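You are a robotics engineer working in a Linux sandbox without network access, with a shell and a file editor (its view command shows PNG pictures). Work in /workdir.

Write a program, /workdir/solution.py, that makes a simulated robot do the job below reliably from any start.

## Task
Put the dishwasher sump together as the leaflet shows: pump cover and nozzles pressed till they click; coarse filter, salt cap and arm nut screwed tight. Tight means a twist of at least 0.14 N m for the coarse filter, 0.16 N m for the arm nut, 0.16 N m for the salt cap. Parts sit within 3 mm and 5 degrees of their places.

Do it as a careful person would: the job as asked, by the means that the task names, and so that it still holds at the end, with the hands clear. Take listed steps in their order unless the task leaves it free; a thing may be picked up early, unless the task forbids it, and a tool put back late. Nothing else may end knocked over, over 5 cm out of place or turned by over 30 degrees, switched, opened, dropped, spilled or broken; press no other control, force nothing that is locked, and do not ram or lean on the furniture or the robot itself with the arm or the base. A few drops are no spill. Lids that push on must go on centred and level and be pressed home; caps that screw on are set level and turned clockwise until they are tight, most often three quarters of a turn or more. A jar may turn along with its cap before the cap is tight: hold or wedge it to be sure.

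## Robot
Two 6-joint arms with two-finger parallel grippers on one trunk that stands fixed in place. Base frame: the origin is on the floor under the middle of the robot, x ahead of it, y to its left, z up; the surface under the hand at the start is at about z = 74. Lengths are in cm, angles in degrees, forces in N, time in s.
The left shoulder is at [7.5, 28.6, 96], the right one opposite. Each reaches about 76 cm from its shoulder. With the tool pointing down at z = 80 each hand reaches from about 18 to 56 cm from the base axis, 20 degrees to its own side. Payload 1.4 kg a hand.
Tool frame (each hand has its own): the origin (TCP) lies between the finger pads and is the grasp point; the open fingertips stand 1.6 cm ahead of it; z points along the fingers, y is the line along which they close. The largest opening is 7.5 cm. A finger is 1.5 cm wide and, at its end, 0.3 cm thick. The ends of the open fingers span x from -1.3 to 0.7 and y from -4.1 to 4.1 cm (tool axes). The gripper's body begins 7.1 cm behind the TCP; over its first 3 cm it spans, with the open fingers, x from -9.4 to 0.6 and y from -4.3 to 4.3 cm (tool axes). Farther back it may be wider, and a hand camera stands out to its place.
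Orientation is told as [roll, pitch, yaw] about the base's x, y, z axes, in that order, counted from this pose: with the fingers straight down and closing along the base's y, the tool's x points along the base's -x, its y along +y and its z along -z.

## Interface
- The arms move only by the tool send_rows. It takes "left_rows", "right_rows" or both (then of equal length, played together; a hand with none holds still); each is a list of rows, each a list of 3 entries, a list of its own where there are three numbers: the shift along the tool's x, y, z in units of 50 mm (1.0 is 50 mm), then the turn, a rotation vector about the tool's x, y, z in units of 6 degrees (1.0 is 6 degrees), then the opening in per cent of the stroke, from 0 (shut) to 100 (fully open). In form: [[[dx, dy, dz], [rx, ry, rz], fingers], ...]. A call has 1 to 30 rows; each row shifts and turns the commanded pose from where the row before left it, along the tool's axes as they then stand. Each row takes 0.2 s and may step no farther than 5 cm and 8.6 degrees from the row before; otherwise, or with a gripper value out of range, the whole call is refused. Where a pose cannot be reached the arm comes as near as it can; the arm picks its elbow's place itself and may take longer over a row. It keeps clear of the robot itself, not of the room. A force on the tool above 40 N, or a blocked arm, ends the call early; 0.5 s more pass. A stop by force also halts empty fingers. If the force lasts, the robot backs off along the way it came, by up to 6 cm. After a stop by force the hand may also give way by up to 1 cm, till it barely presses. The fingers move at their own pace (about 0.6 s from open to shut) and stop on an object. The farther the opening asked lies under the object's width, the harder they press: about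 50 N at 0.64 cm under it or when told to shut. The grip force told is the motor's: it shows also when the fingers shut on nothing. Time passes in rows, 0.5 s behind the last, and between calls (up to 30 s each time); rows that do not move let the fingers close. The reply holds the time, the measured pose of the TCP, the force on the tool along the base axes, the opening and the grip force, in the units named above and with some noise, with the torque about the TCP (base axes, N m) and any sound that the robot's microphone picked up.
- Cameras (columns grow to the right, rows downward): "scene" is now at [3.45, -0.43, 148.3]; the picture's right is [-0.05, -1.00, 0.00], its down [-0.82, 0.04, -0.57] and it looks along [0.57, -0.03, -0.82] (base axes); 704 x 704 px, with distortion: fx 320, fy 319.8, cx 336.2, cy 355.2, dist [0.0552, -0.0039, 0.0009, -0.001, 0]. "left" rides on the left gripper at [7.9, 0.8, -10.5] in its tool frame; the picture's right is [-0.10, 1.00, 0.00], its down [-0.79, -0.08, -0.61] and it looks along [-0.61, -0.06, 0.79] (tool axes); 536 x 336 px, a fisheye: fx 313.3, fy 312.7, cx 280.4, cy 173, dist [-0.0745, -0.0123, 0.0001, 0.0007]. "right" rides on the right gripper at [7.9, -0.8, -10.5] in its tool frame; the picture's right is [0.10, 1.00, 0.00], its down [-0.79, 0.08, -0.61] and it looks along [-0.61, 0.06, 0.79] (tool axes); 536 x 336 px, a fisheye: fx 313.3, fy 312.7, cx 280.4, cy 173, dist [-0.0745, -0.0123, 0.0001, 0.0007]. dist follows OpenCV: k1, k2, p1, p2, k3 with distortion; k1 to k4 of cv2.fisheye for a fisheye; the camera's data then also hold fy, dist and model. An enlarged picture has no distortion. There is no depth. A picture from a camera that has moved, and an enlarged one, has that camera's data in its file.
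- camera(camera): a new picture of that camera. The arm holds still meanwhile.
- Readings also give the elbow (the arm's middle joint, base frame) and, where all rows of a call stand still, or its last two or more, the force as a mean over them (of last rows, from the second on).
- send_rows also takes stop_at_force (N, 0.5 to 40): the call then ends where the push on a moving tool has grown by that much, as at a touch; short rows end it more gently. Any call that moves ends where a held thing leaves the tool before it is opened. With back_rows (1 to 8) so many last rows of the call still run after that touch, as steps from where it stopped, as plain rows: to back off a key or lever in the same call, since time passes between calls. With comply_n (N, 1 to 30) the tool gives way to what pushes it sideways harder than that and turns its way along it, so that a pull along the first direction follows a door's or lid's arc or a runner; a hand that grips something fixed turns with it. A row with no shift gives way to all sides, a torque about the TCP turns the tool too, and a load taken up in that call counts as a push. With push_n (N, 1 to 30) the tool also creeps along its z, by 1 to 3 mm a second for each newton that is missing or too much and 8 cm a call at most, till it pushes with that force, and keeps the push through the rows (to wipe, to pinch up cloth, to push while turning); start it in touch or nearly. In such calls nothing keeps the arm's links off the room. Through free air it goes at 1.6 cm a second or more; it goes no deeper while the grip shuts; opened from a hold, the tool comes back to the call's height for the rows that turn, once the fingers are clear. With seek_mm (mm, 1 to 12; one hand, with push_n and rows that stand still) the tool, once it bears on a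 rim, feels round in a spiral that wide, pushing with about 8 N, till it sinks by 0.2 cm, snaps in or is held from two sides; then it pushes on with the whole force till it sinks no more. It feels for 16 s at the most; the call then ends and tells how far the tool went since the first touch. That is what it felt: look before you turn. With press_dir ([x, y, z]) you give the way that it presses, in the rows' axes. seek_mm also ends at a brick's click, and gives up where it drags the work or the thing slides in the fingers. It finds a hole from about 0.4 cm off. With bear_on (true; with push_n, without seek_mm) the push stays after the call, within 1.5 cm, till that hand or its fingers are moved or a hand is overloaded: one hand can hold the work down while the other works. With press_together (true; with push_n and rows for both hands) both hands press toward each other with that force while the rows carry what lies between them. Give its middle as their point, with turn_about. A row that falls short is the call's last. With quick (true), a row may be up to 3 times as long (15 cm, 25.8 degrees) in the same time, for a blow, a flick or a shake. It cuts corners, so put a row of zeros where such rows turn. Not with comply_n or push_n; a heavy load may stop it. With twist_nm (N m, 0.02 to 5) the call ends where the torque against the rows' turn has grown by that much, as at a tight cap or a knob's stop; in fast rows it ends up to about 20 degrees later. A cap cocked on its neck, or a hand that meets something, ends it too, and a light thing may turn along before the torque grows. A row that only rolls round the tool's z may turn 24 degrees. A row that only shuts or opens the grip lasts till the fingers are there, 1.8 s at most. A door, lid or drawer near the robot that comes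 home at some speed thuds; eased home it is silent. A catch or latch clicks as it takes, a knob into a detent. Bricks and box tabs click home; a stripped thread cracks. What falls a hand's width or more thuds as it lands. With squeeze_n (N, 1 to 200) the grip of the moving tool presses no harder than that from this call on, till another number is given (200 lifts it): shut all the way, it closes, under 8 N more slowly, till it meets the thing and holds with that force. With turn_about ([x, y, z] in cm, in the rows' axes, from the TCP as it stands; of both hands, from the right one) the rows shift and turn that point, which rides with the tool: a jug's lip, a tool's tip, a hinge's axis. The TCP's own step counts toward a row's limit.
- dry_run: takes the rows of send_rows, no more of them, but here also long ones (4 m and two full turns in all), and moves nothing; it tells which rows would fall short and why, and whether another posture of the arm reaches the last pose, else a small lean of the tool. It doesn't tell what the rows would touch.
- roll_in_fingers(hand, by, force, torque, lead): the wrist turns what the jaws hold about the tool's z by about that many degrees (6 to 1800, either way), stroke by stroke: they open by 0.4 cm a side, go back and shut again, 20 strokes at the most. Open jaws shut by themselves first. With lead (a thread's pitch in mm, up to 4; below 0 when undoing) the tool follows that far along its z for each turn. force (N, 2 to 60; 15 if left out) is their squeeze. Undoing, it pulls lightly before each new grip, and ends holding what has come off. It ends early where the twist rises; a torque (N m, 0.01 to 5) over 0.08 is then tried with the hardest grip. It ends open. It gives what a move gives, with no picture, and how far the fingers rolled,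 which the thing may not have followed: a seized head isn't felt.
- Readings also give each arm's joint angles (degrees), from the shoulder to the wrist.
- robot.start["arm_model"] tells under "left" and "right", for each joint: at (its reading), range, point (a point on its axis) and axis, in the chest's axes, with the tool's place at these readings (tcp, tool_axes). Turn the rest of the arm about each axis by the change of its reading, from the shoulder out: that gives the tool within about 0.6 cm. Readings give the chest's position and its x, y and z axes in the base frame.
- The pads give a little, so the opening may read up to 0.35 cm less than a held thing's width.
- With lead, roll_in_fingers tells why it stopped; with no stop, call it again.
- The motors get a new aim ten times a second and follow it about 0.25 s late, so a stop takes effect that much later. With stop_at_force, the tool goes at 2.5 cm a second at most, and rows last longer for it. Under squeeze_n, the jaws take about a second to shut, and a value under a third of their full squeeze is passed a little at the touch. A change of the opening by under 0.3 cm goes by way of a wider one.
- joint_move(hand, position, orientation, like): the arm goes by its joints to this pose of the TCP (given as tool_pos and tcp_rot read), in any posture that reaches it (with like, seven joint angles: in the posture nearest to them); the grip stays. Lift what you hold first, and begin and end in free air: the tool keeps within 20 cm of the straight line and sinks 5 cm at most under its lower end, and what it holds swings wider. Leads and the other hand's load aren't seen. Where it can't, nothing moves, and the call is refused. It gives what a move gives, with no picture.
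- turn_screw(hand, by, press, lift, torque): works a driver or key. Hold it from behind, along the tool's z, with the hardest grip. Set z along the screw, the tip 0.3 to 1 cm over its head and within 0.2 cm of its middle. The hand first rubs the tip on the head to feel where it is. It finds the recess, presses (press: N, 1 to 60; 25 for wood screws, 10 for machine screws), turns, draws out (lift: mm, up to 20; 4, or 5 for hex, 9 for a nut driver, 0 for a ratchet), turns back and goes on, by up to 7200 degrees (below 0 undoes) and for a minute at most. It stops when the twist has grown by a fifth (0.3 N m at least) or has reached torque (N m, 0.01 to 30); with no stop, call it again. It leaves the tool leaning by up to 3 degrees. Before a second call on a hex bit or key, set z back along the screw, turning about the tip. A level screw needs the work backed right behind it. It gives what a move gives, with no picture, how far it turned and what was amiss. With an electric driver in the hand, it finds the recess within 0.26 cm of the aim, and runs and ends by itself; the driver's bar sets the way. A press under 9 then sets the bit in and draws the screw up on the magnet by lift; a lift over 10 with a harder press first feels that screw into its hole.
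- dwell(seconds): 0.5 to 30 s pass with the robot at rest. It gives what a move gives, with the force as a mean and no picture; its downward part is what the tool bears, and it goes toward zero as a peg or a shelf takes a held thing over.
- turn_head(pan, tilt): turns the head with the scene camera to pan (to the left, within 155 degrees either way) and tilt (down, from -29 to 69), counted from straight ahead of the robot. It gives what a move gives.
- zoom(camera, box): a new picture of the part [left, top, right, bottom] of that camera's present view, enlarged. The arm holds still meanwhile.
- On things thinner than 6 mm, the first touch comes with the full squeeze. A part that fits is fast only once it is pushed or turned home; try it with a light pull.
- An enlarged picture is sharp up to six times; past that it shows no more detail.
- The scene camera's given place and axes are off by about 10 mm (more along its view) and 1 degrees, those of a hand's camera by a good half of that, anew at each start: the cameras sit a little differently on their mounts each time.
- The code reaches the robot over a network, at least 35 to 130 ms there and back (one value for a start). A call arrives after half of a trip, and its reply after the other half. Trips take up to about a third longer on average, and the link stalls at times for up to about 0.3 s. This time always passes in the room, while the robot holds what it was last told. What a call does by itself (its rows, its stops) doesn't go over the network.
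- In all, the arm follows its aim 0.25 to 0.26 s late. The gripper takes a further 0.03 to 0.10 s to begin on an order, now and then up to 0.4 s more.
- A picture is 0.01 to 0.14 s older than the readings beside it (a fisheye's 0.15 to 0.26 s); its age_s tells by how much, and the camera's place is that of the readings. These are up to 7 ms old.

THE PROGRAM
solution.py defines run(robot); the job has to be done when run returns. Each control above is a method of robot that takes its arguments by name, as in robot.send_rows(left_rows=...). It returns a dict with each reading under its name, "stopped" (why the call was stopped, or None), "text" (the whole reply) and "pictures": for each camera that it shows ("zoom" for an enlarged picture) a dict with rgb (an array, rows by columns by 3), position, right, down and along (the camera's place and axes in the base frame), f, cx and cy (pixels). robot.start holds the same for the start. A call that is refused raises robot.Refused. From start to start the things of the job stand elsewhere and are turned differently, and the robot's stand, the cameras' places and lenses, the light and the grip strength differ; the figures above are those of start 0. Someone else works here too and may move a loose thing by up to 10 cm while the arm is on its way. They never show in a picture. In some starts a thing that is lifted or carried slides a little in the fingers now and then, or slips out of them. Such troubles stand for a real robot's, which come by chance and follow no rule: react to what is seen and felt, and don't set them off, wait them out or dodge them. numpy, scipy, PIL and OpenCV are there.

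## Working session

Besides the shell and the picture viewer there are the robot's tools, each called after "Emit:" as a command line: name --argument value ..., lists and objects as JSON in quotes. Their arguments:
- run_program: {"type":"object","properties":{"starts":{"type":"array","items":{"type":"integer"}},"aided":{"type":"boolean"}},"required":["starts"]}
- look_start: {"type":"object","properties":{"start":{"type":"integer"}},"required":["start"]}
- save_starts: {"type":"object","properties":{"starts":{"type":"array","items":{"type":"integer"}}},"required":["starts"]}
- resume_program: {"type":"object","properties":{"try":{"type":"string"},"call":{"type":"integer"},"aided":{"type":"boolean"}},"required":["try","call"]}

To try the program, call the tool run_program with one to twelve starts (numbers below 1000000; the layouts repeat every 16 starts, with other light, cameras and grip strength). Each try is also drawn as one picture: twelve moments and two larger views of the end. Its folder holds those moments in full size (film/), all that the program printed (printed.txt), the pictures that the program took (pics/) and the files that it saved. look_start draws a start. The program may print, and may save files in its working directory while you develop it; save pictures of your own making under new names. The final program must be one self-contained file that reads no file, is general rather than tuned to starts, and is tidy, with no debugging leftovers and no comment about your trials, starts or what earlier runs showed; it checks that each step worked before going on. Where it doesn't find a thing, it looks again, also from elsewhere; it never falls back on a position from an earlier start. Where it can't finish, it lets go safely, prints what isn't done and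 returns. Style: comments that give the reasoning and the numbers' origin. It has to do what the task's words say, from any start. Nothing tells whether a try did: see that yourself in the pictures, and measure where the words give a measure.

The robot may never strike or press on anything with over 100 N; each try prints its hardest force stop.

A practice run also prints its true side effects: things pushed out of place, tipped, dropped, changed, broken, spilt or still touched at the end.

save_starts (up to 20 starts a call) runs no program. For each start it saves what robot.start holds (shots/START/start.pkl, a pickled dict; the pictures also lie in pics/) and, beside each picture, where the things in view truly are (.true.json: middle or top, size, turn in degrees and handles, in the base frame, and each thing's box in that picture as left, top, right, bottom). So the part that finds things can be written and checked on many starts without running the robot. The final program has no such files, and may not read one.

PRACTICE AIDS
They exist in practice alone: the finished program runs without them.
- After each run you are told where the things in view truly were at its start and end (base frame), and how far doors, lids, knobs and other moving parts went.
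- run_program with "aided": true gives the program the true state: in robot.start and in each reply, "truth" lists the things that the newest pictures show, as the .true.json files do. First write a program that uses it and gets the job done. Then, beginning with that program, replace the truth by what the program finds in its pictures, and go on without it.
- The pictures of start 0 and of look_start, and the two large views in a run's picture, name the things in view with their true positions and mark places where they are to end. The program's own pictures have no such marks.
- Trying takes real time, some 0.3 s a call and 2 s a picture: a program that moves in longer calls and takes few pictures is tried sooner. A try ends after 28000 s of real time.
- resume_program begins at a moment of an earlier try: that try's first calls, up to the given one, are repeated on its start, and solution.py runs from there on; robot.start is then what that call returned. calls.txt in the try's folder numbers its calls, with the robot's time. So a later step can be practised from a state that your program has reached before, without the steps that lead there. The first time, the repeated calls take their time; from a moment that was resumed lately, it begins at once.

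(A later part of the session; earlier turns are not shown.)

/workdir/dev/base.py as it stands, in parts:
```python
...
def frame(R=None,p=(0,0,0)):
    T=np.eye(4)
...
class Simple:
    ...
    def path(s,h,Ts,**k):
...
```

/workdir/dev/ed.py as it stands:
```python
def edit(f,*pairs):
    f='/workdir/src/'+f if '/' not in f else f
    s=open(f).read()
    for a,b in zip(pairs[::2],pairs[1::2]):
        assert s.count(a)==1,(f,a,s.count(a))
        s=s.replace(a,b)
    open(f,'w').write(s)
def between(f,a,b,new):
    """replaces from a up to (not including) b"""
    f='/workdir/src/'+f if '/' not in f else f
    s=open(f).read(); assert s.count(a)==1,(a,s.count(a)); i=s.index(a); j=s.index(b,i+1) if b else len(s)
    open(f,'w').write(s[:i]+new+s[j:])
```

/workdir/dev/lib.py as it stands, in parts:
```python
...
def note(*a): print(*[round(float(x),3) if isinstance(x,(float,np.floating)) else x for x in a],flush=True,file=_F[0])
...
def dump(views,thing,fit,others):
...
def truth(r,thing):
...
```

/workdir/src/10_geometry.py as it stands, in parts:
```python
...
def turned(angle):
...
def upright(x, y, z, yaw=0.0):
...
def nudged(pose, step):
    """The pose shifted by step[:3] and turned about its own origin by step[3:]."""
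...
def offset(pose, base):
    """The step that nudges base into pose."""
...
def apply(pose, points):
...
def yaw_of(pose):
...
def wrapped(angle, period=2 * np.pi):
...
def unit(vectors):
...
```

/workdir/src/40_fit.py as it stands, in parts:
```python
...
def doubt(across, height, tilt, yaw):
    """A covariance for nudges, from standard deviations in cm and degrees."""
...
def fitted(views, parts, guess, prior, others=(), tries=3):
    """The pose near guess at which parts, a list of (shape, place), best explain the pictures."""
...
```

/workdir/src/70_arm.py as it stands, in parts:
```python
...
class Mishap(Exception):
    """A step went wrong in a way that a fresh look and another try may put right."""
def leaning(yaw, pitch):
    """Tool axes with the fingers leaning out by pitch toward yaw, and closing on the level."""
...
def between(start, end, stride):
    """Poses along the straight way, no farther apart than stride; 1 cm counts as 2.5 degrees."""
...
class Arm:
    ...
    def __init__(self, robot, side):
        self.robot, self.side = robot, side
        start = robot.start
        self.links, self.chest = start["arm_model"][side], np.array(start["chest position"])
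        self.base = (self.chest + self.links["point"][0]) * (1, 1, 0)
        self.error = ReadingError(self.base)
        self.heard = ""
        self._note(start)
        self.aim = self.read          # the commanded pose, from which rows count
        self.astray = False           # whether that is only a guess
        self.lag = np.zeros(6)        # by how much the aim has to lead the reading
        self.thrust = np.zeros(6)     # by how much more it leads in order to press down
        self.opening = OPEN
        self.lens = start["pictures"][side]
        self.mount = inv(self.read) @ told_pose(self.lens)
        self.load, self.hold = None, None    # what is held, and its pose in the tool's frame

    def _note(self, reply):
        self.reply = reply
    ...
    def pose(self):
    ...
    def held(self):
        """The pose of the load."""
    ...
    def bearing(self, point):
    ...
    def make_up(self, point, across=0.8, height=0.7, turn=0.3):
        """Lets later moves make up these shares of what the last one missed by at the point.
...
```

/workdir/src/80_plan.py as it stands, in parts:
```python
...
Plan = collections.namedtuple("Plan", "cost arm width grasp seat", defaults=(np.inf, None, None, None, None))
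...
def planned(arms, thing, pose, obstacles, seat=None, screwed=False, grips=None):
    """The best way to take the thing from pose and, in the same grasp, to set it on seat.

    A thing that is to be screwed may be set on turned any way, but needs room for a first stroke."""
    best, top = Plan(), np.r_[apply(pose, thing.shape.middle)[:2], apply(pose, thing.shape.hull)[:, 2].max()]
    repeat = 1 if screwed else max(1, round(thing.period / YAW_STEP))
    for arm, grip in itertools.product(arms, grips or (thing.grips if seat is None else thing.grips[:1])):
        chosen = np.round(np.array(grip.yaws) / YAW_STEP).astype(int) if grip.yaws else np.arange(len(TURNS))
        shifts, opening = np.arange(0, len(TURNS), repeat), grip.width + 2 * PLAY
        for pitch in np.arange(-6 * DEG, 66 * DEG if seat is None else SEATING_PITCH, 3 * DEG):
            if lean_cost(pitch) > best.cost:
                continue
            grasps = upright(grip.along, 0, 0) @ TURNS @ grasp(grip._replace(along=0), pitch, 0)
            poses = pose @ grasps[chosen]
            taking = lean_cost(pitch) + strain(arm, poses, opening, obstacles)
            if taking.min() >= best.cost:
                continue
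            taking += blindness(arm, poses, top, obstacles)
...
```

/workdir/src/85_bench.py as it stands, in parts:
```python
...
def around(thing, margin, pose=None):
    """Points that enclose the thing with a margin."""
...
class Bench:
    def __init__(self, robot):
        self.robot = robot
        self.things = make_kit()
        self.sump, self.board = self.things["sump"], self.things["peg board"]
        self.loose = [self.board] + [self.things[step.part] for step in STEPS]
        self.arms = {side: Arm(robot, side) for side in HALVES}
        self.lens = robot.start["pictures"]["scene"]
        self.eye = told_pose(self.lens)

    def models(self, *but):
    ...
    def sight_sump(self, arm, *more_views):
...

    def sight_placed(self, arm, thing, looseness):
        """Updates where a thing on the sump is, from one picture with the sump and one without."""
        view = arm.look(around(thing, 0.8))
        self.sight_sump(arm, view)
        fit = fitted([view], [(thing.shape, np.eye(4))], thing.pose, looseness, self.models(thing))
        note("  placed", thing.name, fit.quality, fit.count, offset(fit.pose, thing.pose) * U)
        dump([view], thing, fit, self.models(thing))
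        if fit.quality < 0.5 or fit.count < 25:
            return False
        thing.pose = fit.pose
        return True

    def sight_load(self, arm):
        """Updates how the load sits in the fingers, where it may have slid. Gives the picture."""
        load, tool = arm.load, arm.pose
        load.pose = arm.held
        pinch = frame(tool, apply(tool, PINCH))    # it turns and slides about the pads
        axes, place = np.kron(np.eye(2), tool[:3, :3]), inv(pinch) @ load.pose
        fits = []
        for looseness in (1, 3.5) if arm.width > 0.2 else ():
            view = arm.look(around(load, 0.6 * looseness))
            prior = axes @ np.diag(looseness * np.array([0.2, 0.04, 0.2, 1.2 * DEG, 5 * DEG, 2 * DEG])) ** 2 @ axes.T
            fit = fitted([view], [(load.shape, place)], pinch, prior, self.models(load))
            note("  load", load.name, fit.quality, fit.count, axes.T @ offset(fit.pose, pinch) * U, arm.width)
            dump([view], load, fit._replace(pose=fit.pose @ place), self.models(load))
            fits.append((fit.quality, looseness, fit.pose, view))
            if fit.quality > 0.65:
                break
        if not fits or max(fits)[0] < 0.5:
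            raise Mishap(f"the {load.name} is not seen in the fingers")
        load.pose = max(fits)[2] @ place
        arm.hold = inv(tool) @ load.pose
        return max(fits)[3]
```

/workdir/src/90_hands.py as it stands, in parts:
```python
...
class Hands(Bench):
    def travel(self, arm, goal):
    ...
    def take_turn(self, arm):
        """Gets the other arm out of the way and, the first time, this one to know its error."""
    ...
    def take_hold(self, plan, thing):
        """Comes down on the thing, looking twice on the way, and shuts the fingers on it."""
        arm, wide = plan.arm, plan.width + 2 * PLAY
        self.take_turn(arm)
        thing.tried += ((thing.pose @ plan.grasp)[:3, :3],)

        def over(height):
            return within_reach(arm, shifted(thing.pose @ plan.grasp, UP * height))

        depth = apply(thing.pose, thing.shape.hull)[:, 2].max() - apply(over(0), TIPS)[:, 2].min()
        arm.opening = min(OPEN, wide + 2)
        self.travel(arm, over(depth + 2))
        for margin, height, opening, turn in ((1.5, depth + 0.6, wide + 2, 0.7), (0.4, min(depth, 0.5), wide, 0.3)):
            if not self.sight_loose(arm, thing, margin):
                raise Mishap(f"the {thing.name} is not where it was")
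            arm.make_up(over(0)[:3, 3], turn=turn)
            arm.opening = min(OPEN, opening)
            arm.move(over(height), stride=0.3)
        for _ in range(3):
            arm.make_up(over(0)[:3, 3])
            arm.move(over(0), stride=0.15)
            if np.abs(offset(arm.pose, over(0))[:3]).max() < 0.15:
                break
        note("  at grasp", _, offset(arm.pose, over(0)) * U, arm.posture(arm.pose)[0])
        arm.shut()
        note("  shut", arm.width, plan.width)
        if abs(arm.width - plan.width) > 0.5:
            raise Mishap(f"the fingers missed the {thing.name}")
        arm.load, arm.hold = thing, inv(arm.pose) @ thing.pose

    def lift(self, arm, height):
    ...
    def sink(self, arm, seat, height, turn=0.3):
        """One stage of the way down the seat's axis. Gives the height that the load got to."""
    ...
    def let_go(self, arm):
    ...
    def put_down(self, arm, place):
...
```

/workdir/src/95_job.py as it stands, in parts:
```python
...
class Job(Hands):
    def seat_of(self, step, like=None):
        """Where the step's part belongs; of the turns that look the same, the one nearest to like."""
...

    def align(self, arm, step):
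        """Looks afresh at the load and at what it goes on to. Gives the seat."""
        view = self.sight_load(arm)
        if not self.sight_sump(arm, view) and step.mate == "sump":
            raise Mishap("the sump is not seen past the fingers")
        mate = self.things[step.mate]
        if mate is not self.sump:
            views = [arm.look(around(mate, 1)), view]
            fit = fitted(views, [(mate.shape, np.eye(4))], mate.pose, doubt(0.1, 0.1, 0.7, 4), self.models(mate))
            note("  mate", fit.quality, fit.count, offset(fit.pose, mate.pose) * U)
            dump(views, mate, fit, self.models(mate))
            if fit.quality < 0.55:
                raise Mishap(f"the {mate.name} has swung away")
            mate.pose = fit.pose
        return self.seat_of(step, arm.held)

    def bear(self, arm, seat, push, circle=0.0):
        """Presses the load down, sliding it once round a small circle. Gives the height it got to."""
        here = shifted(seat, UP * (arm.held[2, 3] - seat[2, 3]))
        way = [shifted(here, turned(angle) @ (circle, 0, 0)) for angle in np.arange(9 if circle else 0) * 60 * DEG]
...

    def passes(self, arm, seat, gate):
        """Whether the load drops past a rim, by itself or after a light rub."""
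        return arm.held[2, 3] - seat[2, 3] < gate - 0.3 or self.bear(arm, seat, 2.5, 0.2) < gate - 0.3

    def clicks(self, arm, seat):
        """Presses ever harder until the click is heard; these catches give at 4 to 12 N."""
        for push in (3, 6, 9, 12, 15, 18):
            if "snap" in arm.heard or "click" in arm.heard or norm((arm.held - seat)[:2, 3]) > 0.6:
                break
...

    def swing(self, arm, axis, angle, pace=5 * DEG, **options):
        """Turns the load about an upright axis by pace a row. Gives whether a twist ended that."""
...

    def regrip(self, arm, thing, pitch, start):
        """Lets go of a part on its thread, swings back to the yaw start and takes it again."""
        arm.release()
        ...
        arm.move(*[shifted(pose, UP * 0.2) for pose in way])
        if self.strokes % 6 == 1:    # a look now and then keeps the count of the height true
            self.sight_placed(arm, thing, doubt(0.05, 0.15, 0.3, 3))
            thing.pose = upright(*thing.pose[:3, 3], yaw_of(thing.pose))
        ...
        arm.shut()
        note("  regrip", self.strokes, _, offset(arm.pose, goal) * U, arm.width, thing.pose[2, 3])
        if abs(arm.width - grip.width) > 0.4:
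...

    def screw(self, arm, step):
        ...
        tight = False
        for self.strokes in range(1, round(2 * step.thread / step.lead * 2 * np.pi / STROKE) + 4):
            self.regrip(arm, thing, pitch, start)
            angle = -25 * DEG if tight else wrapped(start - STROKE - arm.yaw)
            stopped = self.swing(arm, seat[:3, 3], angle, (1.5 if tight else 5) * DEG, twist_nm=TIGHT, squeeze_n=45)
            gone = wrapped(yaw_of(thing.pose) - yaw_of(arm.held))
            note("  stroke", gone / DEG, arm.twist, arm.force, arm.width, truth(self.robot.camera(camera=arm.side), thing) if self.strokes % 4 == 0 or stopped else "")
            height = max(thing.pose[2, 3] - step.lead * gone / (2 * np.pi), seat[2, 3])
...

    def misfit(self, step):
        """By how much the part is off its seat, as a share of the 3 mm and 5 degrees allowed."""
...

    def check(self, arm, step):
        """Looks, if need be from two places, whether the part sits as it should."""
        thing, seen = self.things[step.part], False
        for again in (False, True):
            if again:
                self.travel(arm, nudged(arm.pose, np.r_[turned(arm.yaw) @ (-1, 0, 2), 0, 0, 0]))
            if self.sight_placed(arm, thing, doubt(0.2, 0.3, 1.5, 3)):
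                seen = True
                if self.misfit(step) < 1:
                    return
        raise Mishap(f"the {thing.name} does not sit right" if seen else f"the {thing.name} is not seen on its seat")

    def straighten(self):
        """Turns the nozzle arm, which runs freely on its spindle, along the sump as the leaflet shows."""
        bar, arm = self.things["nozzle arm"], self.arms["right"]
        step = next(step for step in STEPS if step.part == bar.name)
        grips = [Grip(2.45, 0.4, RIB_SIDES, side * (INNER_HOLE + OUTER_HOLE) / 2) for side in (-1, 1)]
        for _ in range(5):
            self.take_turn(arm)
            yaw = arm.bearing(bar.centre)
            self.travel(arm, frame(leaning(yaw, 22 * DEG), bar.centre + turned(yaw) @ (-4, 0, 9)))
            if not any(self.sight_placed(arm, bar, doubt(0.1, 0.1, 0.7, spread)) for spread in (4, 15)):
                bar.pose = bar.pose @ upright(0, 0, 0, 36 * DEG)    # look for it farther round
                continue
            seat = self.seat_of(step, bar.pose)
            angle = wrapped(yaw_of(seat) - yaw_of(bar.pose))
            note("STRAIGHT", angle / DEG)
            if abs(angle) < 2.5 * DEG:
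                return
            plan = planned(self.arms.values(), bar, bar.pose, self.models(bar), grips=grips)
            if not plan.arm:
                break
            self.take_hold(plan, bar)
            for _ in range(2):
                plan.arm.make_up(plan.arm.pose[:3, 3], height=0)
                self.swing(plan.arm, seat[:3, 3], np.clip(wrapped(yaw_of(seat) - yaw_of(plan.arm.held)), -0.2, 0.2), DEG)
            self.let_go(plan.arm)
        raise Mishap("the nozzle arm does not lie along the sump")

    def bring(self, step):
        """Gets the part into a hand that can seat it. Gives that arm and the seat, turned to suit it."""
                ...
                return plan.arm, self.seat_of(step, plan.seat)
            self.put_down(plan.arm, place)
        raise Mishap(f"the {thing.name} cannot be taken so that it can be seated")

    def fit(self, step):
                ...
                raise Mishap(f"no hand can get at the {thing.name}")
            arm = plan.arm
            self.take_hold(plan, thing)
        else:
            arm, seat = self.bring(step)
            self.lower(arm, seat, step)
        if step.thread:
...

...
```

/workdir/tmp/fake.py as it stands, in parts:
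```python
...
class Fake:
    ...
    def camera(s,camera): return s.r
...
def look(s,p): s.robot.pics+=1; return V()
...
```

```bash
cd /workdir && python - <<'E'
import sys; sys.path.insert(0,'dev')
from ed import *
between('85_bench.py','    def sight_placed','    def sight_load','''    def sight_placed(self, arm, thing, looseness, *more_views):
        """Updates where a thing on the sump is, from one picture with the sump and one without."""
        views = [arm.look(around(thing, 0.8)), *more_views]
        self.sight_sump(arm, *views)
        fit = fitted(views, [(thing.shape, np.eye(4))], thing.pose, looseness, self.models(thing))
        note("  placed", thing.name, fit.quality, fit.count, offset(fit.pose, thing.pose) * U)
        dump(views, thing, fit, self.models(thing))
        if fit.quality < 0.55 or fit.count < 25:
            return False
        thing.pose = fit.pose
        return True

    def sight_bar(self, arm, *more_views):
        """Updates how the nozzle arm, which turns freely on its spindle, has swung with its nozzles."""
        for spread, farther in ((4, 0), (15, 0), *4 * [(15, 36)]):
            self.bar.pose = self.bar.pose @ upright(0, 0, 0, farther * DEG)
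            if self.sight_placed(arm, self.bar, doubt(0.1, 0.1, 0.7, spread), *more_views):
                break
        else:
            raise Mishap("the nozzle arm is not seen on its spindle")
        for step in STEPS:
            if step.mate == self.bar.name and self.things[step.part].fast:
                self.things[step.part].pose = self.bar.pose @ upright(*step.place)

''')
edit('85_bench.py','''self.sump, self.board = self.things["sump"], self.things["peg board"]''','''self.sump, self.board, self.bar = (self.things[name] for name in ("sump", "peg board", "nozzle arm"))''')
edit('70_arm.py','''        self.load, self.hold = None, None    # what is held, and its pose in the tool's frame
''','''        self.load, self.hold = None, None    # what is held, and its pose in the tool's frame
        self.grasp = None                    # the tool's pose in the load's frame when it was taken
''')
edit('90_hands.py','''        arm.load, arm.hold = thing, inv(arm.pose) @ thing.pose
''','''        arm.load, arm.hold, arm.grasp = thing, inv(arm.pose) @ thing.pose, plan.grasp
''')
between('95_job.py','    def align(','    def bear(','''    def pressed_seat(self, step, like):
        """The nozzle arm has play: it tips by 3.3 degrees under a nozzle, which has to lean with it."""
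        seat, mate = self.seat_of(step, like), self.things[step.mate]
        lean = 3.3 * DEG * (mate is self.bar) * unit(np.cross(UP, seat[:3, 3] - mate.centre))
        return nudged(seat, np.r_[0, 0, 0, lean])

    def align(self, arm, step):
        """Looks afresh at the load and at what it goes on to. Gives the seat."""
        view = self.sight_load(arm)
        slide = offset(inv(arm.hold), arm.grasp)
        if norm(slide[:3]) > 0.9 or slide[2] < -0.35 or norm(slide[3:5]) > 12 * DEG:
            raise Mishap(f"the {step.part} has slid too far in the fingers")
        if step.mate == self.bar.name:
            self.sight_bar(arm, view)
        elif not self.sight_sump(arm, view):
            raise Mishap("the sump is not seen past the fingers")
        return self.pressed_seat(step, arm.held)

''')
between('95_job.py','    def passes(','    def clicks(','''    def passes(self, arm, seat, gate):
        """Whether the load drops past a rim, by itself or after a light rub.

        A rim under 0.5 cm high is lost in the doubt of the readings, and is left to the last look."""
        return (arm.held[2, 3] - seat[2, 3] < gate - 0.3 or self.sink(arm, seat, max(gate - 0.6, -0.1)) < gate - 0.3
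                or self.bear(arm, seat, 2.5, 0.2) < max(gate - 0.3, 0.5))

''')
edit('95_job.py','def regrip(self, arm, thing, pitch, start):','def regrip(self, arm, thing, pitch, start, look):',
'''        if self.strokes % 6 == 1:    # a look now and then keeps the count of the height true
''','''        if look:
''','note("  regrip", self.strokes, _,','note("  regrip", _,',
'''        for self.strokes in range(1, round(2 * step.thread / step.lead * 2 * np.pi / STROKE) + 4):
            self.regrip(arm, thing, pitch, start)
''','''        for count in range(round(2 * step.thread / step.lead * 2 * np.pi / STROKE) + 3):
            self.regrip(arm, thing, pitch, start, look=count % 6 == 0)    # which keeps its height known
''',', truth(self.robot.camera(camera=arm.side), thing) if self.strokes % 4 == 0 or stopped else "")',', truth(arm.reply, thing))')
between('95_job.py','    def check(','    def bring(','''    def check(self, arm, step):
        """Looks, if need be from two places, whether the part sits as it should."""
        thing, seen = self.things[step.part], False
        for again in (False, True):
            if again:
                self.travel(arm, nudged(arm.pose, np.r_[turned(arm.yaw) @ (-1, 0, 2), 0, 0, 0]))
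            if step.mate == self.bar.name:
                self.sight_bar(arm)
            if self.sight_placed(arm, thing, doubt(0.2, 0.3, 1.5, 3)):
                seen = True
                if self.misfit(step) < 1:
                    return
        raise Mishap(f"the {thing.name} does not sit right" if seen else f"the {thing.name} is not seen on its seat")

    def straighten(self):
        """Turns the nozzle arm along the sump, as the leaflet shows it."""
        bar, arm = self.bar, self.arms["right"]
        step = next(step for step in STEPS if step.part == bar.name)
        grips = [Grip(2.45, 0.4, RIB_SIDES, side * (INNER_HOLE + OUTER_HOLE) / 2) for side in (-1, 1)]
        for _ in range(5):
            self.take_turn(arm)
            yaw = arm.bearing(bar.centre)
            self.travel(arm, frame(leaning(yaw, 22 * DEG), bar.centre + turned(yaw) @ (-4, 0, 9)))
            self.sight_bar(arm)
            seat = self.seat_of(step, bar.pose)
            angle = wrapped(yaw_of(seat) - yaw_of(bar.pose))
            note("STRAIGHT", angle / DEG)
            if abs(angle) < 2.5 * DEG:
                return
            plan = planned(self.arms.values(), bar, bar.pose, self.models(bar), grips=grips)
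            self.take_hold(plan, bar)
            for _ in range(2):
                plan.arm.make_up(plan.arm.pose[:3, 3], height=0)
                self.swing(plan.arm, seat[:3, 3], np.clip(wrapped(yaw_of(seat) - yaw_of(plan.arm.held)), -0.2, 0.2), DEG)
            self.let_go(plan.arm)
            bar.tried = ()
        raise Mishap("the nozzle arm does not lie along the sump")

''')
edit('95_job.py','''            if not plan.arm:
                raise Mishap(f"no hand can get at the {thing.name}")
            arm = plan.arm
            self.take_hold(plan, thing)
''','''            arm = plan.arm
            self.take_hold(plan, thing)
            if step.clicks:
                self.bear(arm, self.pressed_seat(step, thing.pose), 9)
''','''            self.put_down(plan.arm, place)
        raise''','''            self.put_down(plan.arm, place)
            taken.tried = ()
        raise''')
edit('90_hands.py','''        arm, wide = plan.arm, plan.width + 2 * PLAY
''','''        if not plan.arm:
            raise Mishap(f"no hand can get at the {thing.name}")
        arm, wide = plan.arm, plan.width + 2 * PLAY
''')
E
(python tmp/p.py 0 1 2 3 4 5 6 7 > tmp/p0.txt &  python tmp/p.py 8 9 10 11 12 13 14 15 > tmp/p1.txt; wait); cat tmp/p0.txt tmp/p1.txt; python tmp/fake.py 5 15
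```

```text
0 bal:r5/21 imp:r2/27 cov:l2/27 sie:l3/27 fin:l3/33 coa:Fl6/45 coa:l3/30 [30. 10.] cap:Fr7/45 cap:r2/15 [14. 70.] rin:r4/18 arm:r2/30 nut:r2/21 [22. 70.] gre:r4/24 gre:r4/18 yel:r4/27 yel:r4/18 5.7
-80 6.6 right; -40 6.9 right; -20 21.0 right; -5 13.3 right; 5 14.3 right; 20 22.1 left; 40 6.7 left; 1 bal:r5/21 imp:r3/27 cov:l2/27 sie:l1/27 fin:l3/27 coa:l3/30 [30. 10.] cap:Fr9/51 cap:r2/15 [14. 70.] rin:r4/18 arm:r2/27 nut:r2/21 [22. 70.] gre:r7/21 gre:r4/18 yel:r5/27 yel:r4/15 3.2
2 bal:r5/21 imp:r2/27 cov:l6/33 sie:l3/27 fin:l3/30 coa:l3/30 cap:r7/36 rin:r4/18 arm:r2/30 nut:r2/21 gre:r4/24 gre:r4/18 yel:r5/27 yel:r4/18 1.5
3 bal:r5/21 imp:r3/27 cov:Fl11/51 cov:l2/27 sie:l3/27 fin:l3/30 coa:l3/30 cap:Fr7/45 cap:r2/15 rin:r4/18 arm:r3/36 nut:r2/21 gre:r5/21 gre:r6/12 yel:r6/24 yel:r5/12 3.7
4 bal:r5/21 imp:r2/27 cov:l2/27 sie:l3/27 fin:l3/33 coa:l3/30 cap:Fr7/45 cap:r2/15 rin:r4/18 arm:r2/27 nut:r2/21 gre:r4/24 gre:r4/18 yel:r5/24 yel:r4/18 2.3
5 bal:r5/21 imp:r2/27 cov:Fl11/57 cov:l2/27 sie:l2/27 fin:l2/27 coa:Fl8/51 coa:l3/30 cap:Fr7/45 cap:r2/15 rin:r4/18 arm:r2/24 nut:r2/21 gre:r4/24 gre:r4/18 yel:r4/27 yel:r4/18 3.9
6 bal:r5/21 imp:r2/27 cov:l2/27 sie:r2/18 fin:l4/36 coa:l3/30 cap:r7/36 rin:r4/18 arm:r1/18 nut:r2/21 gre:r6/21 gre:r4/18 yel:r6/24 yel:r4/15 1.0
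7 bal:r5/21 imp:r2/27 cov:l2/27 sie:l3/27 fin:l7/36 coa:l3/30 cap:r7/36 rin:r4/18 arm:r2/30 nut:r2/21 gre:r4/21 gre:r4/18 yel:r5/24 yel:r4/18 0.9
8 bal:r5/21 imp:r2/27 cov:Fl10/54 cov:l2/27 sie:l3/27 fin:l8/36 coa:l3/30 cap:Fr8/48 cap:r2/15 rin:r4/18 arm:r2/27 nut:r2/21 gre:r4/21 gre:r5/15 yel:r6/24 yel:r4/15 3.6
9 bal:r5/21 imp:r2/27 cov:l7/36 sie:l3/27 fin:l4/36 coa:l3/30 cap:Fr8/48 cap:r2/15 rin:r4/18 arm:r2/27 nut:r2/21 gre:r5/21 gre:r4/18 yel:r6/24 yel:r4/18 2.6
10 bal:r5/21 imp:r2/27 cov:l3/30 sie:l3/27 fin:l6/36 coa:l5/36 cap:Fr14/54 cap:r2/15 rin:r4/18 arm:r1/21 nut:r2/21 gre:r4/24 gre:r4/15 yel:r6/24 yel:r4/18 4.2
11 bal:r5/21 imp:r4/27 cov:l3/27 sie:l3/30 fin:l4/36 coa:Fl5/45 coa:l3/30 cap:r2/21 rin:r4/18 arm:r2/30 nut:r2/21 gre:r4/24 gre:r7/12 yel:r5/24 yel:r4/12 2.6
12 bal:r5/21 imp:r2/27 cov:l5/36 sie:l2/27 fin:l3/30 coa:Fl11/57 coa:l3/30 cap:Fr10/51 cap:r2/15 rin:r4/18 arm:r2/24 nut:r2/21 gre:r4/24 gre:r4/18 yel:r4/27 yel:r4/18 4.0
13 bal:r5/21 imp:r2/27 cov:l2/27 sie:l2/27 fin:l6/36 coa:l3/30 cap:r5/36 rin:r4/18 arm:r2/30 nut:r2/21 gre:r4/24 gre:r4/18 yel:r5/27 yel:r4/18 1.6
14 bal:r4/21 imp:r3/27 cov:l2/27 sie:l3/27 fin:l2/27 coa:l4/36 cap:r4/33 rin:r2/18 arm:r1/21 nut:r1/21 gre:r4/21 gre:r2/18 yel:r3/27 yel:r2/15 1.5
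15 bal:r4/21 imp:r2/27 cov:Fl7/45 cov:l2/27 sie:l3/24 fin:Fl6/45 fin:l2/27 coa:l3/30 cap:B(nozzle arm)r1/21 cap:Fr12/51 cap:r2/15 rin:r2/18 arm:r1/18 nut:r1/21 gre:r2/24 gre:r2/18 yel:r3/27 yel:r2/15 7.0
The sump is put together.
5 1305.9999999999932 649 201
The sump is put together.
15 1335.799999999992 672 206
```

```bash
cd /workdir && grep -n "top" src/80_plan.py && cat solution.py && python - <<'E'
import sys; sys.path.insert(0,'dev')
from ed import *
edit('80_plan.py','''    best, top = Plan(), np.r_[apply(pose, thing.shape.middle)[:2], apply(pose, thing.shape.hull)[:, 2].max()]
''','''    best = Plan()
''','''        for pitch in np.arange(-6 * DEG, 66''','''        top = apply(pose, 2 * thing.shape.middle + (grip.along, 0, 0))
        for pitch in np.arange(-6 * DEG, 66''')
E
python tmp/p.py 0 15
```

```text
64:def blindness(arm, poses, top, obstacles):
65:    """The cost of other things hiding a part's top from the camera, 2.5 cm above each tool pose."""
67:    targets = top + np.array([-1, 0, 1])[:, None, None] * poses[:, :3, 1]
93:    best, top = Plan(), np.r_[apply(pose, thing.shape.middle)[:2], apply(pose, thing.shape.hull)[:, 2].max()]
106:            taking += blindness(arm, poses, top, obstacles)
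import sys; sys.path.insert(0,'/workdir/dev')
from lib import *
def run(robot):
    make(Job,robot).run()
0 bal:r5/21 imp:r2/27 cov:l2/27 sie:l3/27 fin:l3/33 coa:Fl6/45 coa:l3/30 [30. 10.] cap:Fr7/45 cap:r2/15 [14. 70.] rin:r4/18 arm:r2/30 nut:r2/21 [22. 70.] gre:r4/24 gre:r4/18 yel:r4/27 yel:r4/18 4.5
-80 0.1 right; -40 0.7 right; -20 4.5 right; -5 3.1 right; 5 4.3 right; 20 6.1 left; 40 1.8 left; 15 bal:r4/21 imp:r2/27 cov:Fl7/45 cov:l2/27 sie:l3/24 fin:Fl6/45 fin:l2/27 coa:l3/30 cap:B(nozzle arm)r1/21 cap:Fr12/51 cap:r2/15 rin:r2/18 arm:r1/18 nut:r1/21 gre:r2/24 gre:r2/18 yel:r3/27 yel:r2/15 6.7
```

Emit:
run_program --starts '[15,16,19,24,26,33,43,46]' --aided true

```text
start 15: the program ran to its end; ended at 1961 s after 1081 calls; force stops 0; side effects: none; picture: runs/018_start15/film.png
truly, at the start (base frame, cm): pump impeller middle [47.4, -31.0, 76.3], turned -80.0 degrees; valve ball middle [50.0, -46.0, 76.0], turned 10.0 degrees; flat sieve middle [37.2, 24.2, 76.0], turned -86.0 degrees; fine filter middle [64.8, 5.7, 77.0], turned -81.0 degrees; thrust ring middle [48.3, -36.3, 75.7], turned -80.0 degrees; nozzle arm middle [57.6, -34.9, 75.0], turned -91.0 degrees; pump cover middle [70.1, 26.9, 75.5], turned -124.0 degrees; coarse filter middle [59.1, 23.6, 77.6], turned -130.0 degrees; arm nut middle [49.2, -41.5, 76.0], turned -80.0 degrees; yellow nozzle middle [42.6, -41.7, 75.6], turned -80.0 degrees; green nozzle middle [40.9, -31.9, 75.6], turned -80.0 degrees; green nozzle middle [43.5, -46.6, 75.6], turned -80.0 degrees; yellow nozzle middle [41.8, -36.8, 75.6], turned -80.0 degrees; salt cap middle [73.6, -43.2, 74.9], turned -105.0 degrees; sieve rest middle [37.1, 25.4, 74.7], turned -86.0 degrees; brass thumb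 nut middle [44.5, 49.5, 75.7], turned -90.0 degrees
truly, at the end (base frame, cm): pump impeller middle [51.2, 1.8, 76.2], turned -40.0 degrees; valve ball middle [45.4, 2.5, 76.5], turned 47.0 degrees; flat sieve middle [49.0, -4.0, 79.8], turned -90.0 degrees; fine filter middle [48.4, -4.6, 78.4], turned -165.0 degrees; thrust ring middle [50.8, -10.8, 83.4], turned -44.0 degrees; nozzle arm middle [50.8, -10.8, 84.8], turned -91.0 degrees; pump cover middle [51.2, 1.8, 77.3], turned -88.0 degrees; coarse filter middle [48.5, -4.5, 79.7], turned -2.0 degrees; arm nut middle [50.8, -10.8, 86.7], turned -13.0 degrees; yellow nozzle middle [50.6, -19.3, 85.5], turned -63.0 degrees; green nozzle middle [50.7, -15.6, 85.5], turned -66.0 degrees; green nozzle middle [50.9, -6.0, 85.4], turned -23.0 degrees; yellow nozzle middle [50.9, -2.3, 85.4], turned -9.0 degrees; salt cap middle [45.0, -17.8, 80.2], turned 153.0 degrees; marker ball middle [42.0, 55.0, 76.5], turned -90.0 degrees; brass thumb nut middle [44.5, 49.5, 75.7], turned -90.0 degrees
Setback: the fine filter has slid too far in the fingers.
Setback: the coarse filter does not go on.
The sump is put together.

start 16: the program ran to its end; ended at 1819 s after 1027 calls; force stops 0; side effects: none; picture: runs/018_start16/film.png
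truly, at the start (base frame, cm): pump impeller middle [50.5, -33.1, 76.3], turned -122.0 degrees; valve ball middle [42.4, -45.9, 76.0], turned -32.0 degrees; flat sieve middle [38.6, 21.3, 76.0], turned -75.0 degrees; fine filter middle [61.1, 14.2, 77.0], turned -69.0 degrees; thrust ring middle [47.6, -37.7, 75.7], turned -122.0 degrees; nozzle arm middle [61.9, -36.5, 75.0], turned -97.0 degrees; pump cover middle [54.2, 32.6, 75.5], turned -100.0 degrees; coarse filter middle [69.3, 22.9, 77.6], turned -91.0 degrees; arm nut middle [44.9, -42.1, 76.0], turned -122.0 degrees; yellow nozzle middle [39.8, -37.8, 75.6], turned -122.0 degrees; green nozzle middle [45.2, -29.4, 75.6], turned -122.0 degrees; green nozzle middle [37.2, -42.0, 75.6], turned -122.0 degrees; yellow nozzle middle [42.5, -33.6, 75.6], turned -122.0 degrees; salt cap middle [69.5, -41.3, 74.9], turned -96.0 degrees; sieve rest middle [38.3, 22.5, 74.7], turned -75.0 degrees; peg board middle [44.6, -37.8, 74.9], turned -122.0 degrees
truly, at the end (base frame, cm): pump impeller middle [51.2, 1.8, 76.2], turned -80.0 degrees; valve ball middle [45.4, 2.5, 76.5], turned 5.0 degrees; flat sieve middle [48.9, -4.0, 79.8], turned -90.0 degrees; fine filter middle [48.5, -4.4, 78.4], turned 119.0 degrees; thrust ring middle [50.8, -10.8, 83.4], turned -89.0 degrees; nozzle arm middle [50.8, -10.8, 84.8], turned -90.0 degrees; pump cover middle [51.2, 1.8, 77.3], turned -91.0 degrees; coarse filter middle [48.5, -4.5, 79.7], turned 25.0 degrees; arm nut middle [50.8, -10.8, 86.7], turned -96.0 degrees; yellow nozzle middle [50.8, -19.3, 85.4], turned -97.0 degrees; green nozzle middle [50.8, -6.0, 85.5], turned -94.0 degrees; green nozzle middle [50.8, -15.6, 85.5], turned -81.0 degrees; yellow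 nozzle middle [50.8, -2.3, 85.4], turned -91.0 degrees; salt cap middle [45.0, -17.8, 80.2], turned 155.0 degrees; marker ball middle [42.0, 55.0, 76.5], turned -90.0 degrees; brass thumb nut middle [44.5, 49.5, 75.7], turned -90.0 degrees
Setback: the fine filter is not where it was.
Setback: the fine filter has slid too far in the fingers.
Setback: the coarse filter has slid too far in the fingers.
The sump is put together.

start 19: the program ran to its end; ended at 1922 s after 1062 calls; force stops 0; side effects: none; picture: runs/018_start19/film.png
truly, at the start (base frame, cm): pump impeller middle [38.3, -30.4, 76.3], turned -84.0 degrees; valve ball middle [39.8, -45.5, 76.0], turned 6.0 degrees; flat sieve middle [38.2, 20.3, 76.0], turned -104.0 degrees; fine filter middle [60.7, 15.3, 77.0], turned -93.0 degrees; thrust ring middle [38.8, -35.8, 75.7], turned -84.0 degrees; nozzle arm middle [64.8, -34.7, 75.0], turned -86.0 degrees; pump cover middle [73.0, 21.4, 75.5], turned -105.0 degrees; coarse filter middle [56.6, 23.4, 77.6], turned -72.0 degrees; arm nut middle [39.3, -40.9, 76.0], turned -84.0 degrees; yellow nozzle middle [32.8, -40.7, 75.6], turned -84.0 degrees; green nozzle middle [31.8, -30.7, 75.6], turned -84.0 degrees; green nozzle middle [33.3, -45.7, 75.6], turned -84.0 degrees; yellow nozzle middle [32.3, -35.7, 75.6], turned -84.0 degrees; salt cap middle [66.6, -51.8, 74.9], turned -72.0 degrees; sieve rest middle [38.5, 21.5, 74.7], turned -104.0 degrees; peg board middle [36.5, -37.8, 74.9], turned -84.0 degrees
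truly, at the end (base frame, cm): pump impeller middle [51.2, 1.8, 76.2], turned -24.0 degrees; valve ball middle [45.4, 2.5, 76.5], turned 48.0 degrees; flat sieve middle [48.9, -4.0, 79.8], turned -89.0 degrees; fine filter middle [48.4, -4.6, 78.4], turned 168.0 degrees; thrust ring middle [50.8, -10.8, 83.4], turned -49.0 degrees; nozzle arm middle [50.8, -10.8, 84.8], turned -88.0 degrees; coarse filter middle [48.5, -4.5, 79.7], turned 62.0 degrees; arm nut middle [50.8, -10.8, 86.7], turned -14.0 degrees; yellow nozzle middle [50.5, -2.3, 85.4], turned 18.0 degrees; green nozzle middle [50.6, -6.0, 85.4], turned -42.0 degrees; green nozzle middle [51.0, -15.6, 85.4], turned -37.0 degrees; yellow nozzle middle [51.1, -19.3, 85.4], turned -63.0 degrees; salt cap middle [45.0, -17.8, 80.2], turned 148.0 degrees; peg board middle [36.5, -37.7, 74.9], turned -84.0 degrees; marker ball middle [42.0, 55.0, 76.5], turned -90.0 degrees; brass thumb nut middle [44.5, 49.5, 75.7], turned -90.0 degrees
Setback: the fine filter has slid too far in the fingers.
Setback: the coarse filter does not go on.
The sump is put together.

start 24: the program ran to its end; ended at 1614 s after 908 calls; force stops 0; side effects: none; picture: runs/018_start24/film.png
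truly, at the start (base frame, cm): pump impeller middle [43.5, -35.0, 76.3], turned -122.0 degrees; valve ball middle [35.4, -47.9, 76.0], turned -32.0 degrees; flat sieve middle [44.6, 19.8, 76.0], turned -88.0 degrees; fine filter middle [66.8, 13.3, 77.0], turned -110.0 degrees; thrust ring middle [40.6, -39.6, 75.7], turned -122.0 degrees; nozzle arm middle [60.9, -25.6, 75.0], turned -91.0 degrees; pump cover middle [73.4, 22.7, 75.5], turned -81.0 degrees; coarse filter middle [57.3, 14.9, 77.6], turned -124.0 degrees; arm nut middle [37.8, -44.0, 76.0], turned -122.0 degrees; yellow nozzle middle [32.8, -39.7, 75.6], turned -122.0 degrees; green nozzle middle [38.2, -31.3, 75.6], turned -122.0 degrees; green nozzle middle [30.1, -44.0, 75.6], turned -122.0 degrees; yellow nozzle middle [35.5, -35.5, 75.6], turned -122.0 degrees; salt cap middle [69.7, -44.6, 74.9], turned -62.0 degrees; peg board middle [37.5, -39.8, 74.9], turned -122.0 degrees; sieve rest middle [44.6, 21.1, 74.7], turned -88.0 degrees
truly, at the end (base frame, cm): pump impeller middle [51.2, 1.8, 76.2], turned -76.0 degrees; valve ball middle [45.4, 2.5, 76.5], turned 5.0 degrees; flat sieve middle [49.0, -4.1, 79.8], turned -90.0 degrees; fine filter middle [48.4, -4.5, 78.4], turned -136.0 degrees; thrust ring middle [50.8, -10.8, 83.4], turned -106.0 degrees; nozzle arm middle [50.8, -10.8, 84.8], turned -92.0 degrees; coarse filter middle [48.5, -4.5, 79.7], turned -1.0 degrees; arm nut middle [50.8, -10.8, 86.7], turned -55.0 degrees; yellow nozzle middle [50.4, -19.3, 85.5], turned -95.0 degrees; green nozzle middle [50.6, -15.6, 85.4], turned -105.0 degrees; green nozzle middle [51.0, -6.0, 85.4], turned -29.0 degrees; yellow nozzle middle [51.2, -2.3, 85.4], turned -135.0 degrees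; salt cap middle [45.0, -17.8, 80.2], turned 157.0 degrees; peg board middle [37.5, -39.7, 74.9], turned -122.0 degrees; marker ball middle [42.0, 55.0, 76.5], turned -90.0 degrees; brass thumb nut middle [44.5, 49.5, 75.7], turned -90.0 degrees
Setback: the fine filter is not where it was.
Setback: the coarse filter has slid too far in the fingers.
The sump is put together.

start 26: the program ran to its end; ended at 1459 s after 845 calls; force stops 0; side effects: none; picture: runs/018_start26/film.png
truly, at the start (base frame, cm): pump impeller middle [41.2, -30.1, 76.3], turned -82.0 degrees; valve ball middle [43.3, -45.1, 76.0], turned 8.0 degrees; flat sieve middle [38.2, 23.4, 76.0], turned -59.0 degrees; fine filter middle [64.0, 10.0, 77.0], turned -84.0 degrees; thrust ring middle [41.9, -35.4, 75.7], turned -82.0 degrees; nozzle arm middle [57.4, -34.9, 75.0], turned -91.0 degrees; pump cover middle [62.3, 31.1, 75.5], turned -85.0 degrees; coarse filter middle [65.1, 17.9, 77.6], turned -104.0 degrees; arm nut middle [42.7, -40.6, 76.0], turned -82.0 degrees; yellow nozzle middle [36.1, -40.6, 75.6], turned -82.0 degrees; green nozzle middle [34.7, -30.7, 75.6], turned -82.0 degrees; green nozzle middle [36.8, -45.5, 75.6], turned -82.0 degrees; yellow nozzle middle [35.4, -35.6, 75.6], turned -82.0 degrees; salt cap middle [72.6, -47.6, 74.9], turned -106.0 degrees; sieve rest middle [37.5, 24.5, 74.7], turned -59.0 degrees; peg board middle [39.7, -37.5, 74.9], turned -82.0 degrees
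truly, at the end (base frame, cm): pump impeller middle [51.2, 1.8, 76.2], turned -42.0 degrees; valve ball middle [45.4, 2.5, 76.5], turned 51.0 degrees; flat sieve middle [49.1, -4.0, 79.8], turned -91.0 degrees; fine filter middle [48.5, -4.5, 78.4], turned -106.0 degrees; thrust ring middle [50.8, -10.8, 83.4], turned -45.0 degrees; nozzle arm middle [50.8, -10.8, 84.8], turned -90.0 degrees; pump cover middle [51.2, 1.8, 77.3], turned -90.0 degrees; coarse filter middle [48.5, -4.5, 79.7], turned 78.0 degrees; arm nut middle [50.8, -10.8, 86.7], turned -13.0 degrees; yellow nozzle middle [50.7, -19.3, 85.4], turned -44.0 degrees; green nozzle middle [50.8, -15.6, 85.5], turned -60.0 degrees; green nozzle middle [50.8, -6.0, 85.4], turned -34.0 degrees; yellow nozzle middle [35.3, -35.6, 75.6], turned -82.0 degrees; salt cap middle [45.0, -17.8, 80.2], turned 125.0 degrees; marker ball middle [42.0, 55.0, 76.5], turned -90.0 degrees; brass thumb nut middle [44.5, 49.5, 75.7], turned -90.0 degrees
Setback: the fingers missed the coarse filter.
Setback: the right arm fell short: out of reach.
Setback: the right arm fell short: out of reach.
Setback: the right arm fell short: out of reach.
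Setback: the right arm fell short: out of reach.
Setback: the right arm fell short: out of reach.
Setback: the right arm fell short: out of reach.
Setback: the right arm fell short: out of reach.
Setback: the right arm fell short: out of reach.
Setback: the right arm fell short: out of reach.
Setback: the right arm fell short: out of reach.
Setback: the right arm fell short: out of reach.
Setback: the right arm fell short: out of reach.
Not done: yellow nozzle 2, laying the nozzle arm along the sump

start 33: the program ran to its end; ended at 1458 s after 823 calls; force stops 0; side effects: none; picture: runs/018_start33/film.png
truly, at the start (base frame, cm): pump impeller middle [38.2, -27.7, 76.3], turned -54.0 degrees; valve ball middle [47.1, -40.0, 76.0], turned 36.0 degrees; flat sieve middle [39.1, 18.4, 76.0], turned -80.0 degrees; fine filter middle [56.9, 11.4, 77.0], turned -103.0 degrees; thrust ring middle [41.3, -32.1, 75.7], turned -54.0 degrees; nozzle arm middle [60.3, -36.1, 75.0], turned -68.0 degrees; pump cover middle [60.2, 35.3, 75.5], turned -88.0 degrees; coarse filter middle [56.9, 19.6, 77.6], turned -60.0 degrees; arm nut middle [44.4, -36.3, 76.0], turned -54.0 degrees; yellow nozzle middle [38.6, -39.4, 75.6], turned -54.0 degrees; green nozzle middle [32.7, -31.3, 75.6], turned -54.0 degrees; green nozzle middle [41.5, -43.4, 75.6], turned -54.0 degrees; yellow nozzle middle [35.7, -35.3, 75.6], turned -54.0 degrees; salt cap middle [69.7, -50.4, 74.9], turned -90.0 degrees; sieve rest middle [38.8, 19.7, 74.7], turned -80.0 degrees; brass thumb nut middle [44.5, 49.5, 75.7], turned -90.0 degrees
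truly, at the end (base frame, cm): pump impeller middle [51.2, 1.8, 76.2], turned -25.0 degrees; valve ball middle [45.4, 2.5, 76.5], turned 63.0 degrees; flat sieve middle [49.1, -4.0, 79.8], turned -91.0 degrees; fine filter middle [48.5, -4.6, 78.4], turned -114.0 degrees; thrust ring middle [50.8, -10.8, 83.4], turned -34.0 degrees; nozzle arm middle [50.8, -10.8, 84.8], turned -91.0 degrees; pump cover middle [51.2, 1.8, 77.3], turned -88.0 degrees; coarse filter middle [48.5, -4.5, 79.7], turned 91.0 degrees; arm nut middle [50.8, -10.8, 86.7], turned 5.0 degrees; yellow nozzle middle [50.6, -19.3, 85.4], turned -26.0 degrees; green nozzle middle [50.7, -15.6, 85.5], turned -45.0 degrees; green nozzle middle [50.9, -6.0, 85.4], turned -20.0 degrees; yellow nozzle middle [51.0, -2.3, 85.4], turned 23.0 degrees; salt cap middle [45.0, -17.8, 80.2], turned 169.0 degrees; peg board middle [40.2, -34.9, 74.9], turned -55.0 degrees; marker ball middle [42.0, 55.0, 76.5], turned -90.0 degrees
The sump is put together.

start 43: the program ran to its end; ended at 815 s after 470 calls; force stops 0; side effects: none; picture: runs/018_start43/film.png
truly, at the start (base frame, cm): pump impeller middle [35.2, -29.8, 76.3], turned -53.0 degrees; valve ball middle [44.4, -42.0, 76.0], turned 37.0 degrees; flat sieve middle [42.5, 22.0, 76.0], turned -120.0 degrees; fine filter middle [62.1, 9.1, 77.0], turned -93.0 degrees; thrust ring middle [38.5, -34.1, 75.7], turned -53.0 degrees; nozzle arm middle [62.2, -35.5, 75.0], turned -103.0 degrees; pump cover middle [60.6, 28.2, 75.5], turned -62.0 degrees; coarse filter middle [69.1, 23.8, 77.6], turned -105.0 degrees; arm nut middle [41.6, -38.3, 76.0], turned -53.0 degrees; yellow nozzle middle [35.9, -41.5, 75.6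], turned -53.0 degrees; green nozzle middle [29.9, -33.5, 75.6], turned -53.0 degrees; green nozzle middle [38.9, -45.5, 75.6], turned -53.0 degrees; yellow nozzle middle [32.9, -37.5, 75.6], turned -53.0 degrees; salt cap middle [51.8, -53.7, 74.9], turned -94.0 degrees; peg board middle [37.6, -37.1, 74.9], turned -53.0 degrees; sieve rest middle [43.1, 23.1, 74.7], turned -120.0 degrees
truly, at the end (base frame, cm): pump impeller middle [51.2, 1.8, 76.2], turned 26.0 degrees; valve ball middle [45.4, 2.5, 76.5], turned 92.0 degrees; flat sieve middle [49.0, -4.0, 79.8], turned -90.0 degrees; fine filter middle [48.4, -4.5, 78.4], turned -130.0 degrees; thrust ring middle [50.8, -10.8, 83.4], turned -21.0 degrees; nozzle arm middle [53.6, -14.3, 81.2], turned -98.0 degrees; pump cover middle [51.2, 1.8, 77.3], turned -90.0 degrees; coarse filter middle [48.5, -4.5, 79.7], turned 42.0 degrees; arm nut middle [41.6, -38.3, 76.0], turned -53.0 degrees; yellow nozzle middle [35.9, -41.5, 75.6], turned -53.0 degrees; green nozzle middle [29.8, -33.6, 75.6], turned -53.0 degrees; green nozzle middle [38.9, -45.5, 75.6], turned -53.0 degrees; yellow nozzle middle [32.8, -37.5, 75.6], turned -53.0 degrees; salt cap middle [45.0, -17.8, 80.2], turned -166.0 degrees; peg board middle [37.5, -37.1, 74.9], turned -53.0 degrees; marker ball middle [42.0, 55.0, 76.5], turned -90.0 degrees
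Setback: the salt cap is not where it was.
Setback: the right arm fell short: stopped in row 16 (right hand): the held thing left the tool; the commanded pose is now the measured one.
Setback: no hand can get at the nozzle arm.
Setback: no hand can get at the nozzle arm.
Setback: no hand can get at the nozzle arm.
Setback: no hand can get at the nozzle arm.
Setback: no hand can get at the nozzle arm.
Not done: nozzle arm, arm nut, green nozzle 1, green nozzle 2, yellow nozzle 1, yellow nozzle 2, laying the nozzle arm along the sump

start 46: the program ran to its end; ended at 2027 s after 1137 calls; force stops 0; side effects: none; picture: runs/018_start46/film.png
truly, at the start (base frame, cm): pump impeller middle [38.9, -31.5, 76.3], turned -53.0 degrees; valve ball middle [48.1, -43.6, 76.0], turned 37.0 degrees; flat sieve middle [37.2, 18.1, 76.0], turned -92.0 degrees; fine filter middle [49.4, 15.9, 77.0], turned -104.0 degrees; thrust ring middle [42.1, -35.8, 75.7], turned -53.0 degrees; nozzle arm middle [56.6, -35.8, 75.0], turned -91.0 degrees; pump cover middle [58.4, 30.1, 75.5], turned -104.0 degrees; coarse filter middle [65.0, 21.2, 77.6], turned -101.0 degrees; arm nut middle [45.3, -40.0, 76.0], turned -53.0 degrees; yellow nozzle middle [39.6, -43.2, 75.6], turned -53.0 degrees; green nozzle middle [33.5, -35.2, 75.6], turned -53.0 degrees; green nozzle middle [42.6, -47.2, 75.6], turned -53.0 degrees; yellow nozzle middle [36.5, -39.2, 75.6], turned -53.0 degrees; salt cap middle [58.6, -56.0, 74.9], turned -73.0 degrees; sieve rest middle [37.2, 19.4, 74.7], turned -92.0 degrees; peg board middle [41.2, -38.8, 74.9], turned -53.0 degrees
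truly, at the end (base frame, cm): pump impeller middle [51.2, 1.8, 76.2], turned -25.0 degrees; valve ball middle [45.4, 2.5, 76.5], turned 57.0 degrees; flat sieve middle [49.0, -4.0, 79.8], turned -91.0 degrees; fine filter middle [48.4, -4.5, 78.4], turned 78.0 degrees; thrust ring middle [50.8, -10.8, 83.4], turned -17.0 degrees; nozzle arm middle [50.8, -10.8, 84.8], turned -90.0 degrees; pump cover middle [51.2, 1.8, 77.3], turned -90.0 degrees; coarse filter middle [48.5, -4.5, 79.7], turned 42.0 degrees; arm nut middle [50.8, -10.8, 86.7], turned 14.0 degrees; yellow nozzle middle [50.7, -2.3, 85.4], turned 5.0 degrees; green nozzle middle [50.8, -15.6, 85.5], turned -32.0 degrees; green nozzle middle [50.7, -6.0, 85.5], turned -8.0 degrees; yellow nozzle middle [50.8, -19.3, 85.5], turned -46.0 degrees; salt cap middle [45.0, -17.8, 80.2], turned 176.0 degrees; marker ball middle [42.0, 55.0, 76.5], turned -90.0 degrees; peg board middle [41.2, -38.5, 74.9], turned -53.0 degrees
Setback: the coarse filter has slid too far in the fingers.
Setback: the coarse filter does not go on.
Setback: the coarse filter does not go on.
The sump is put together.
```

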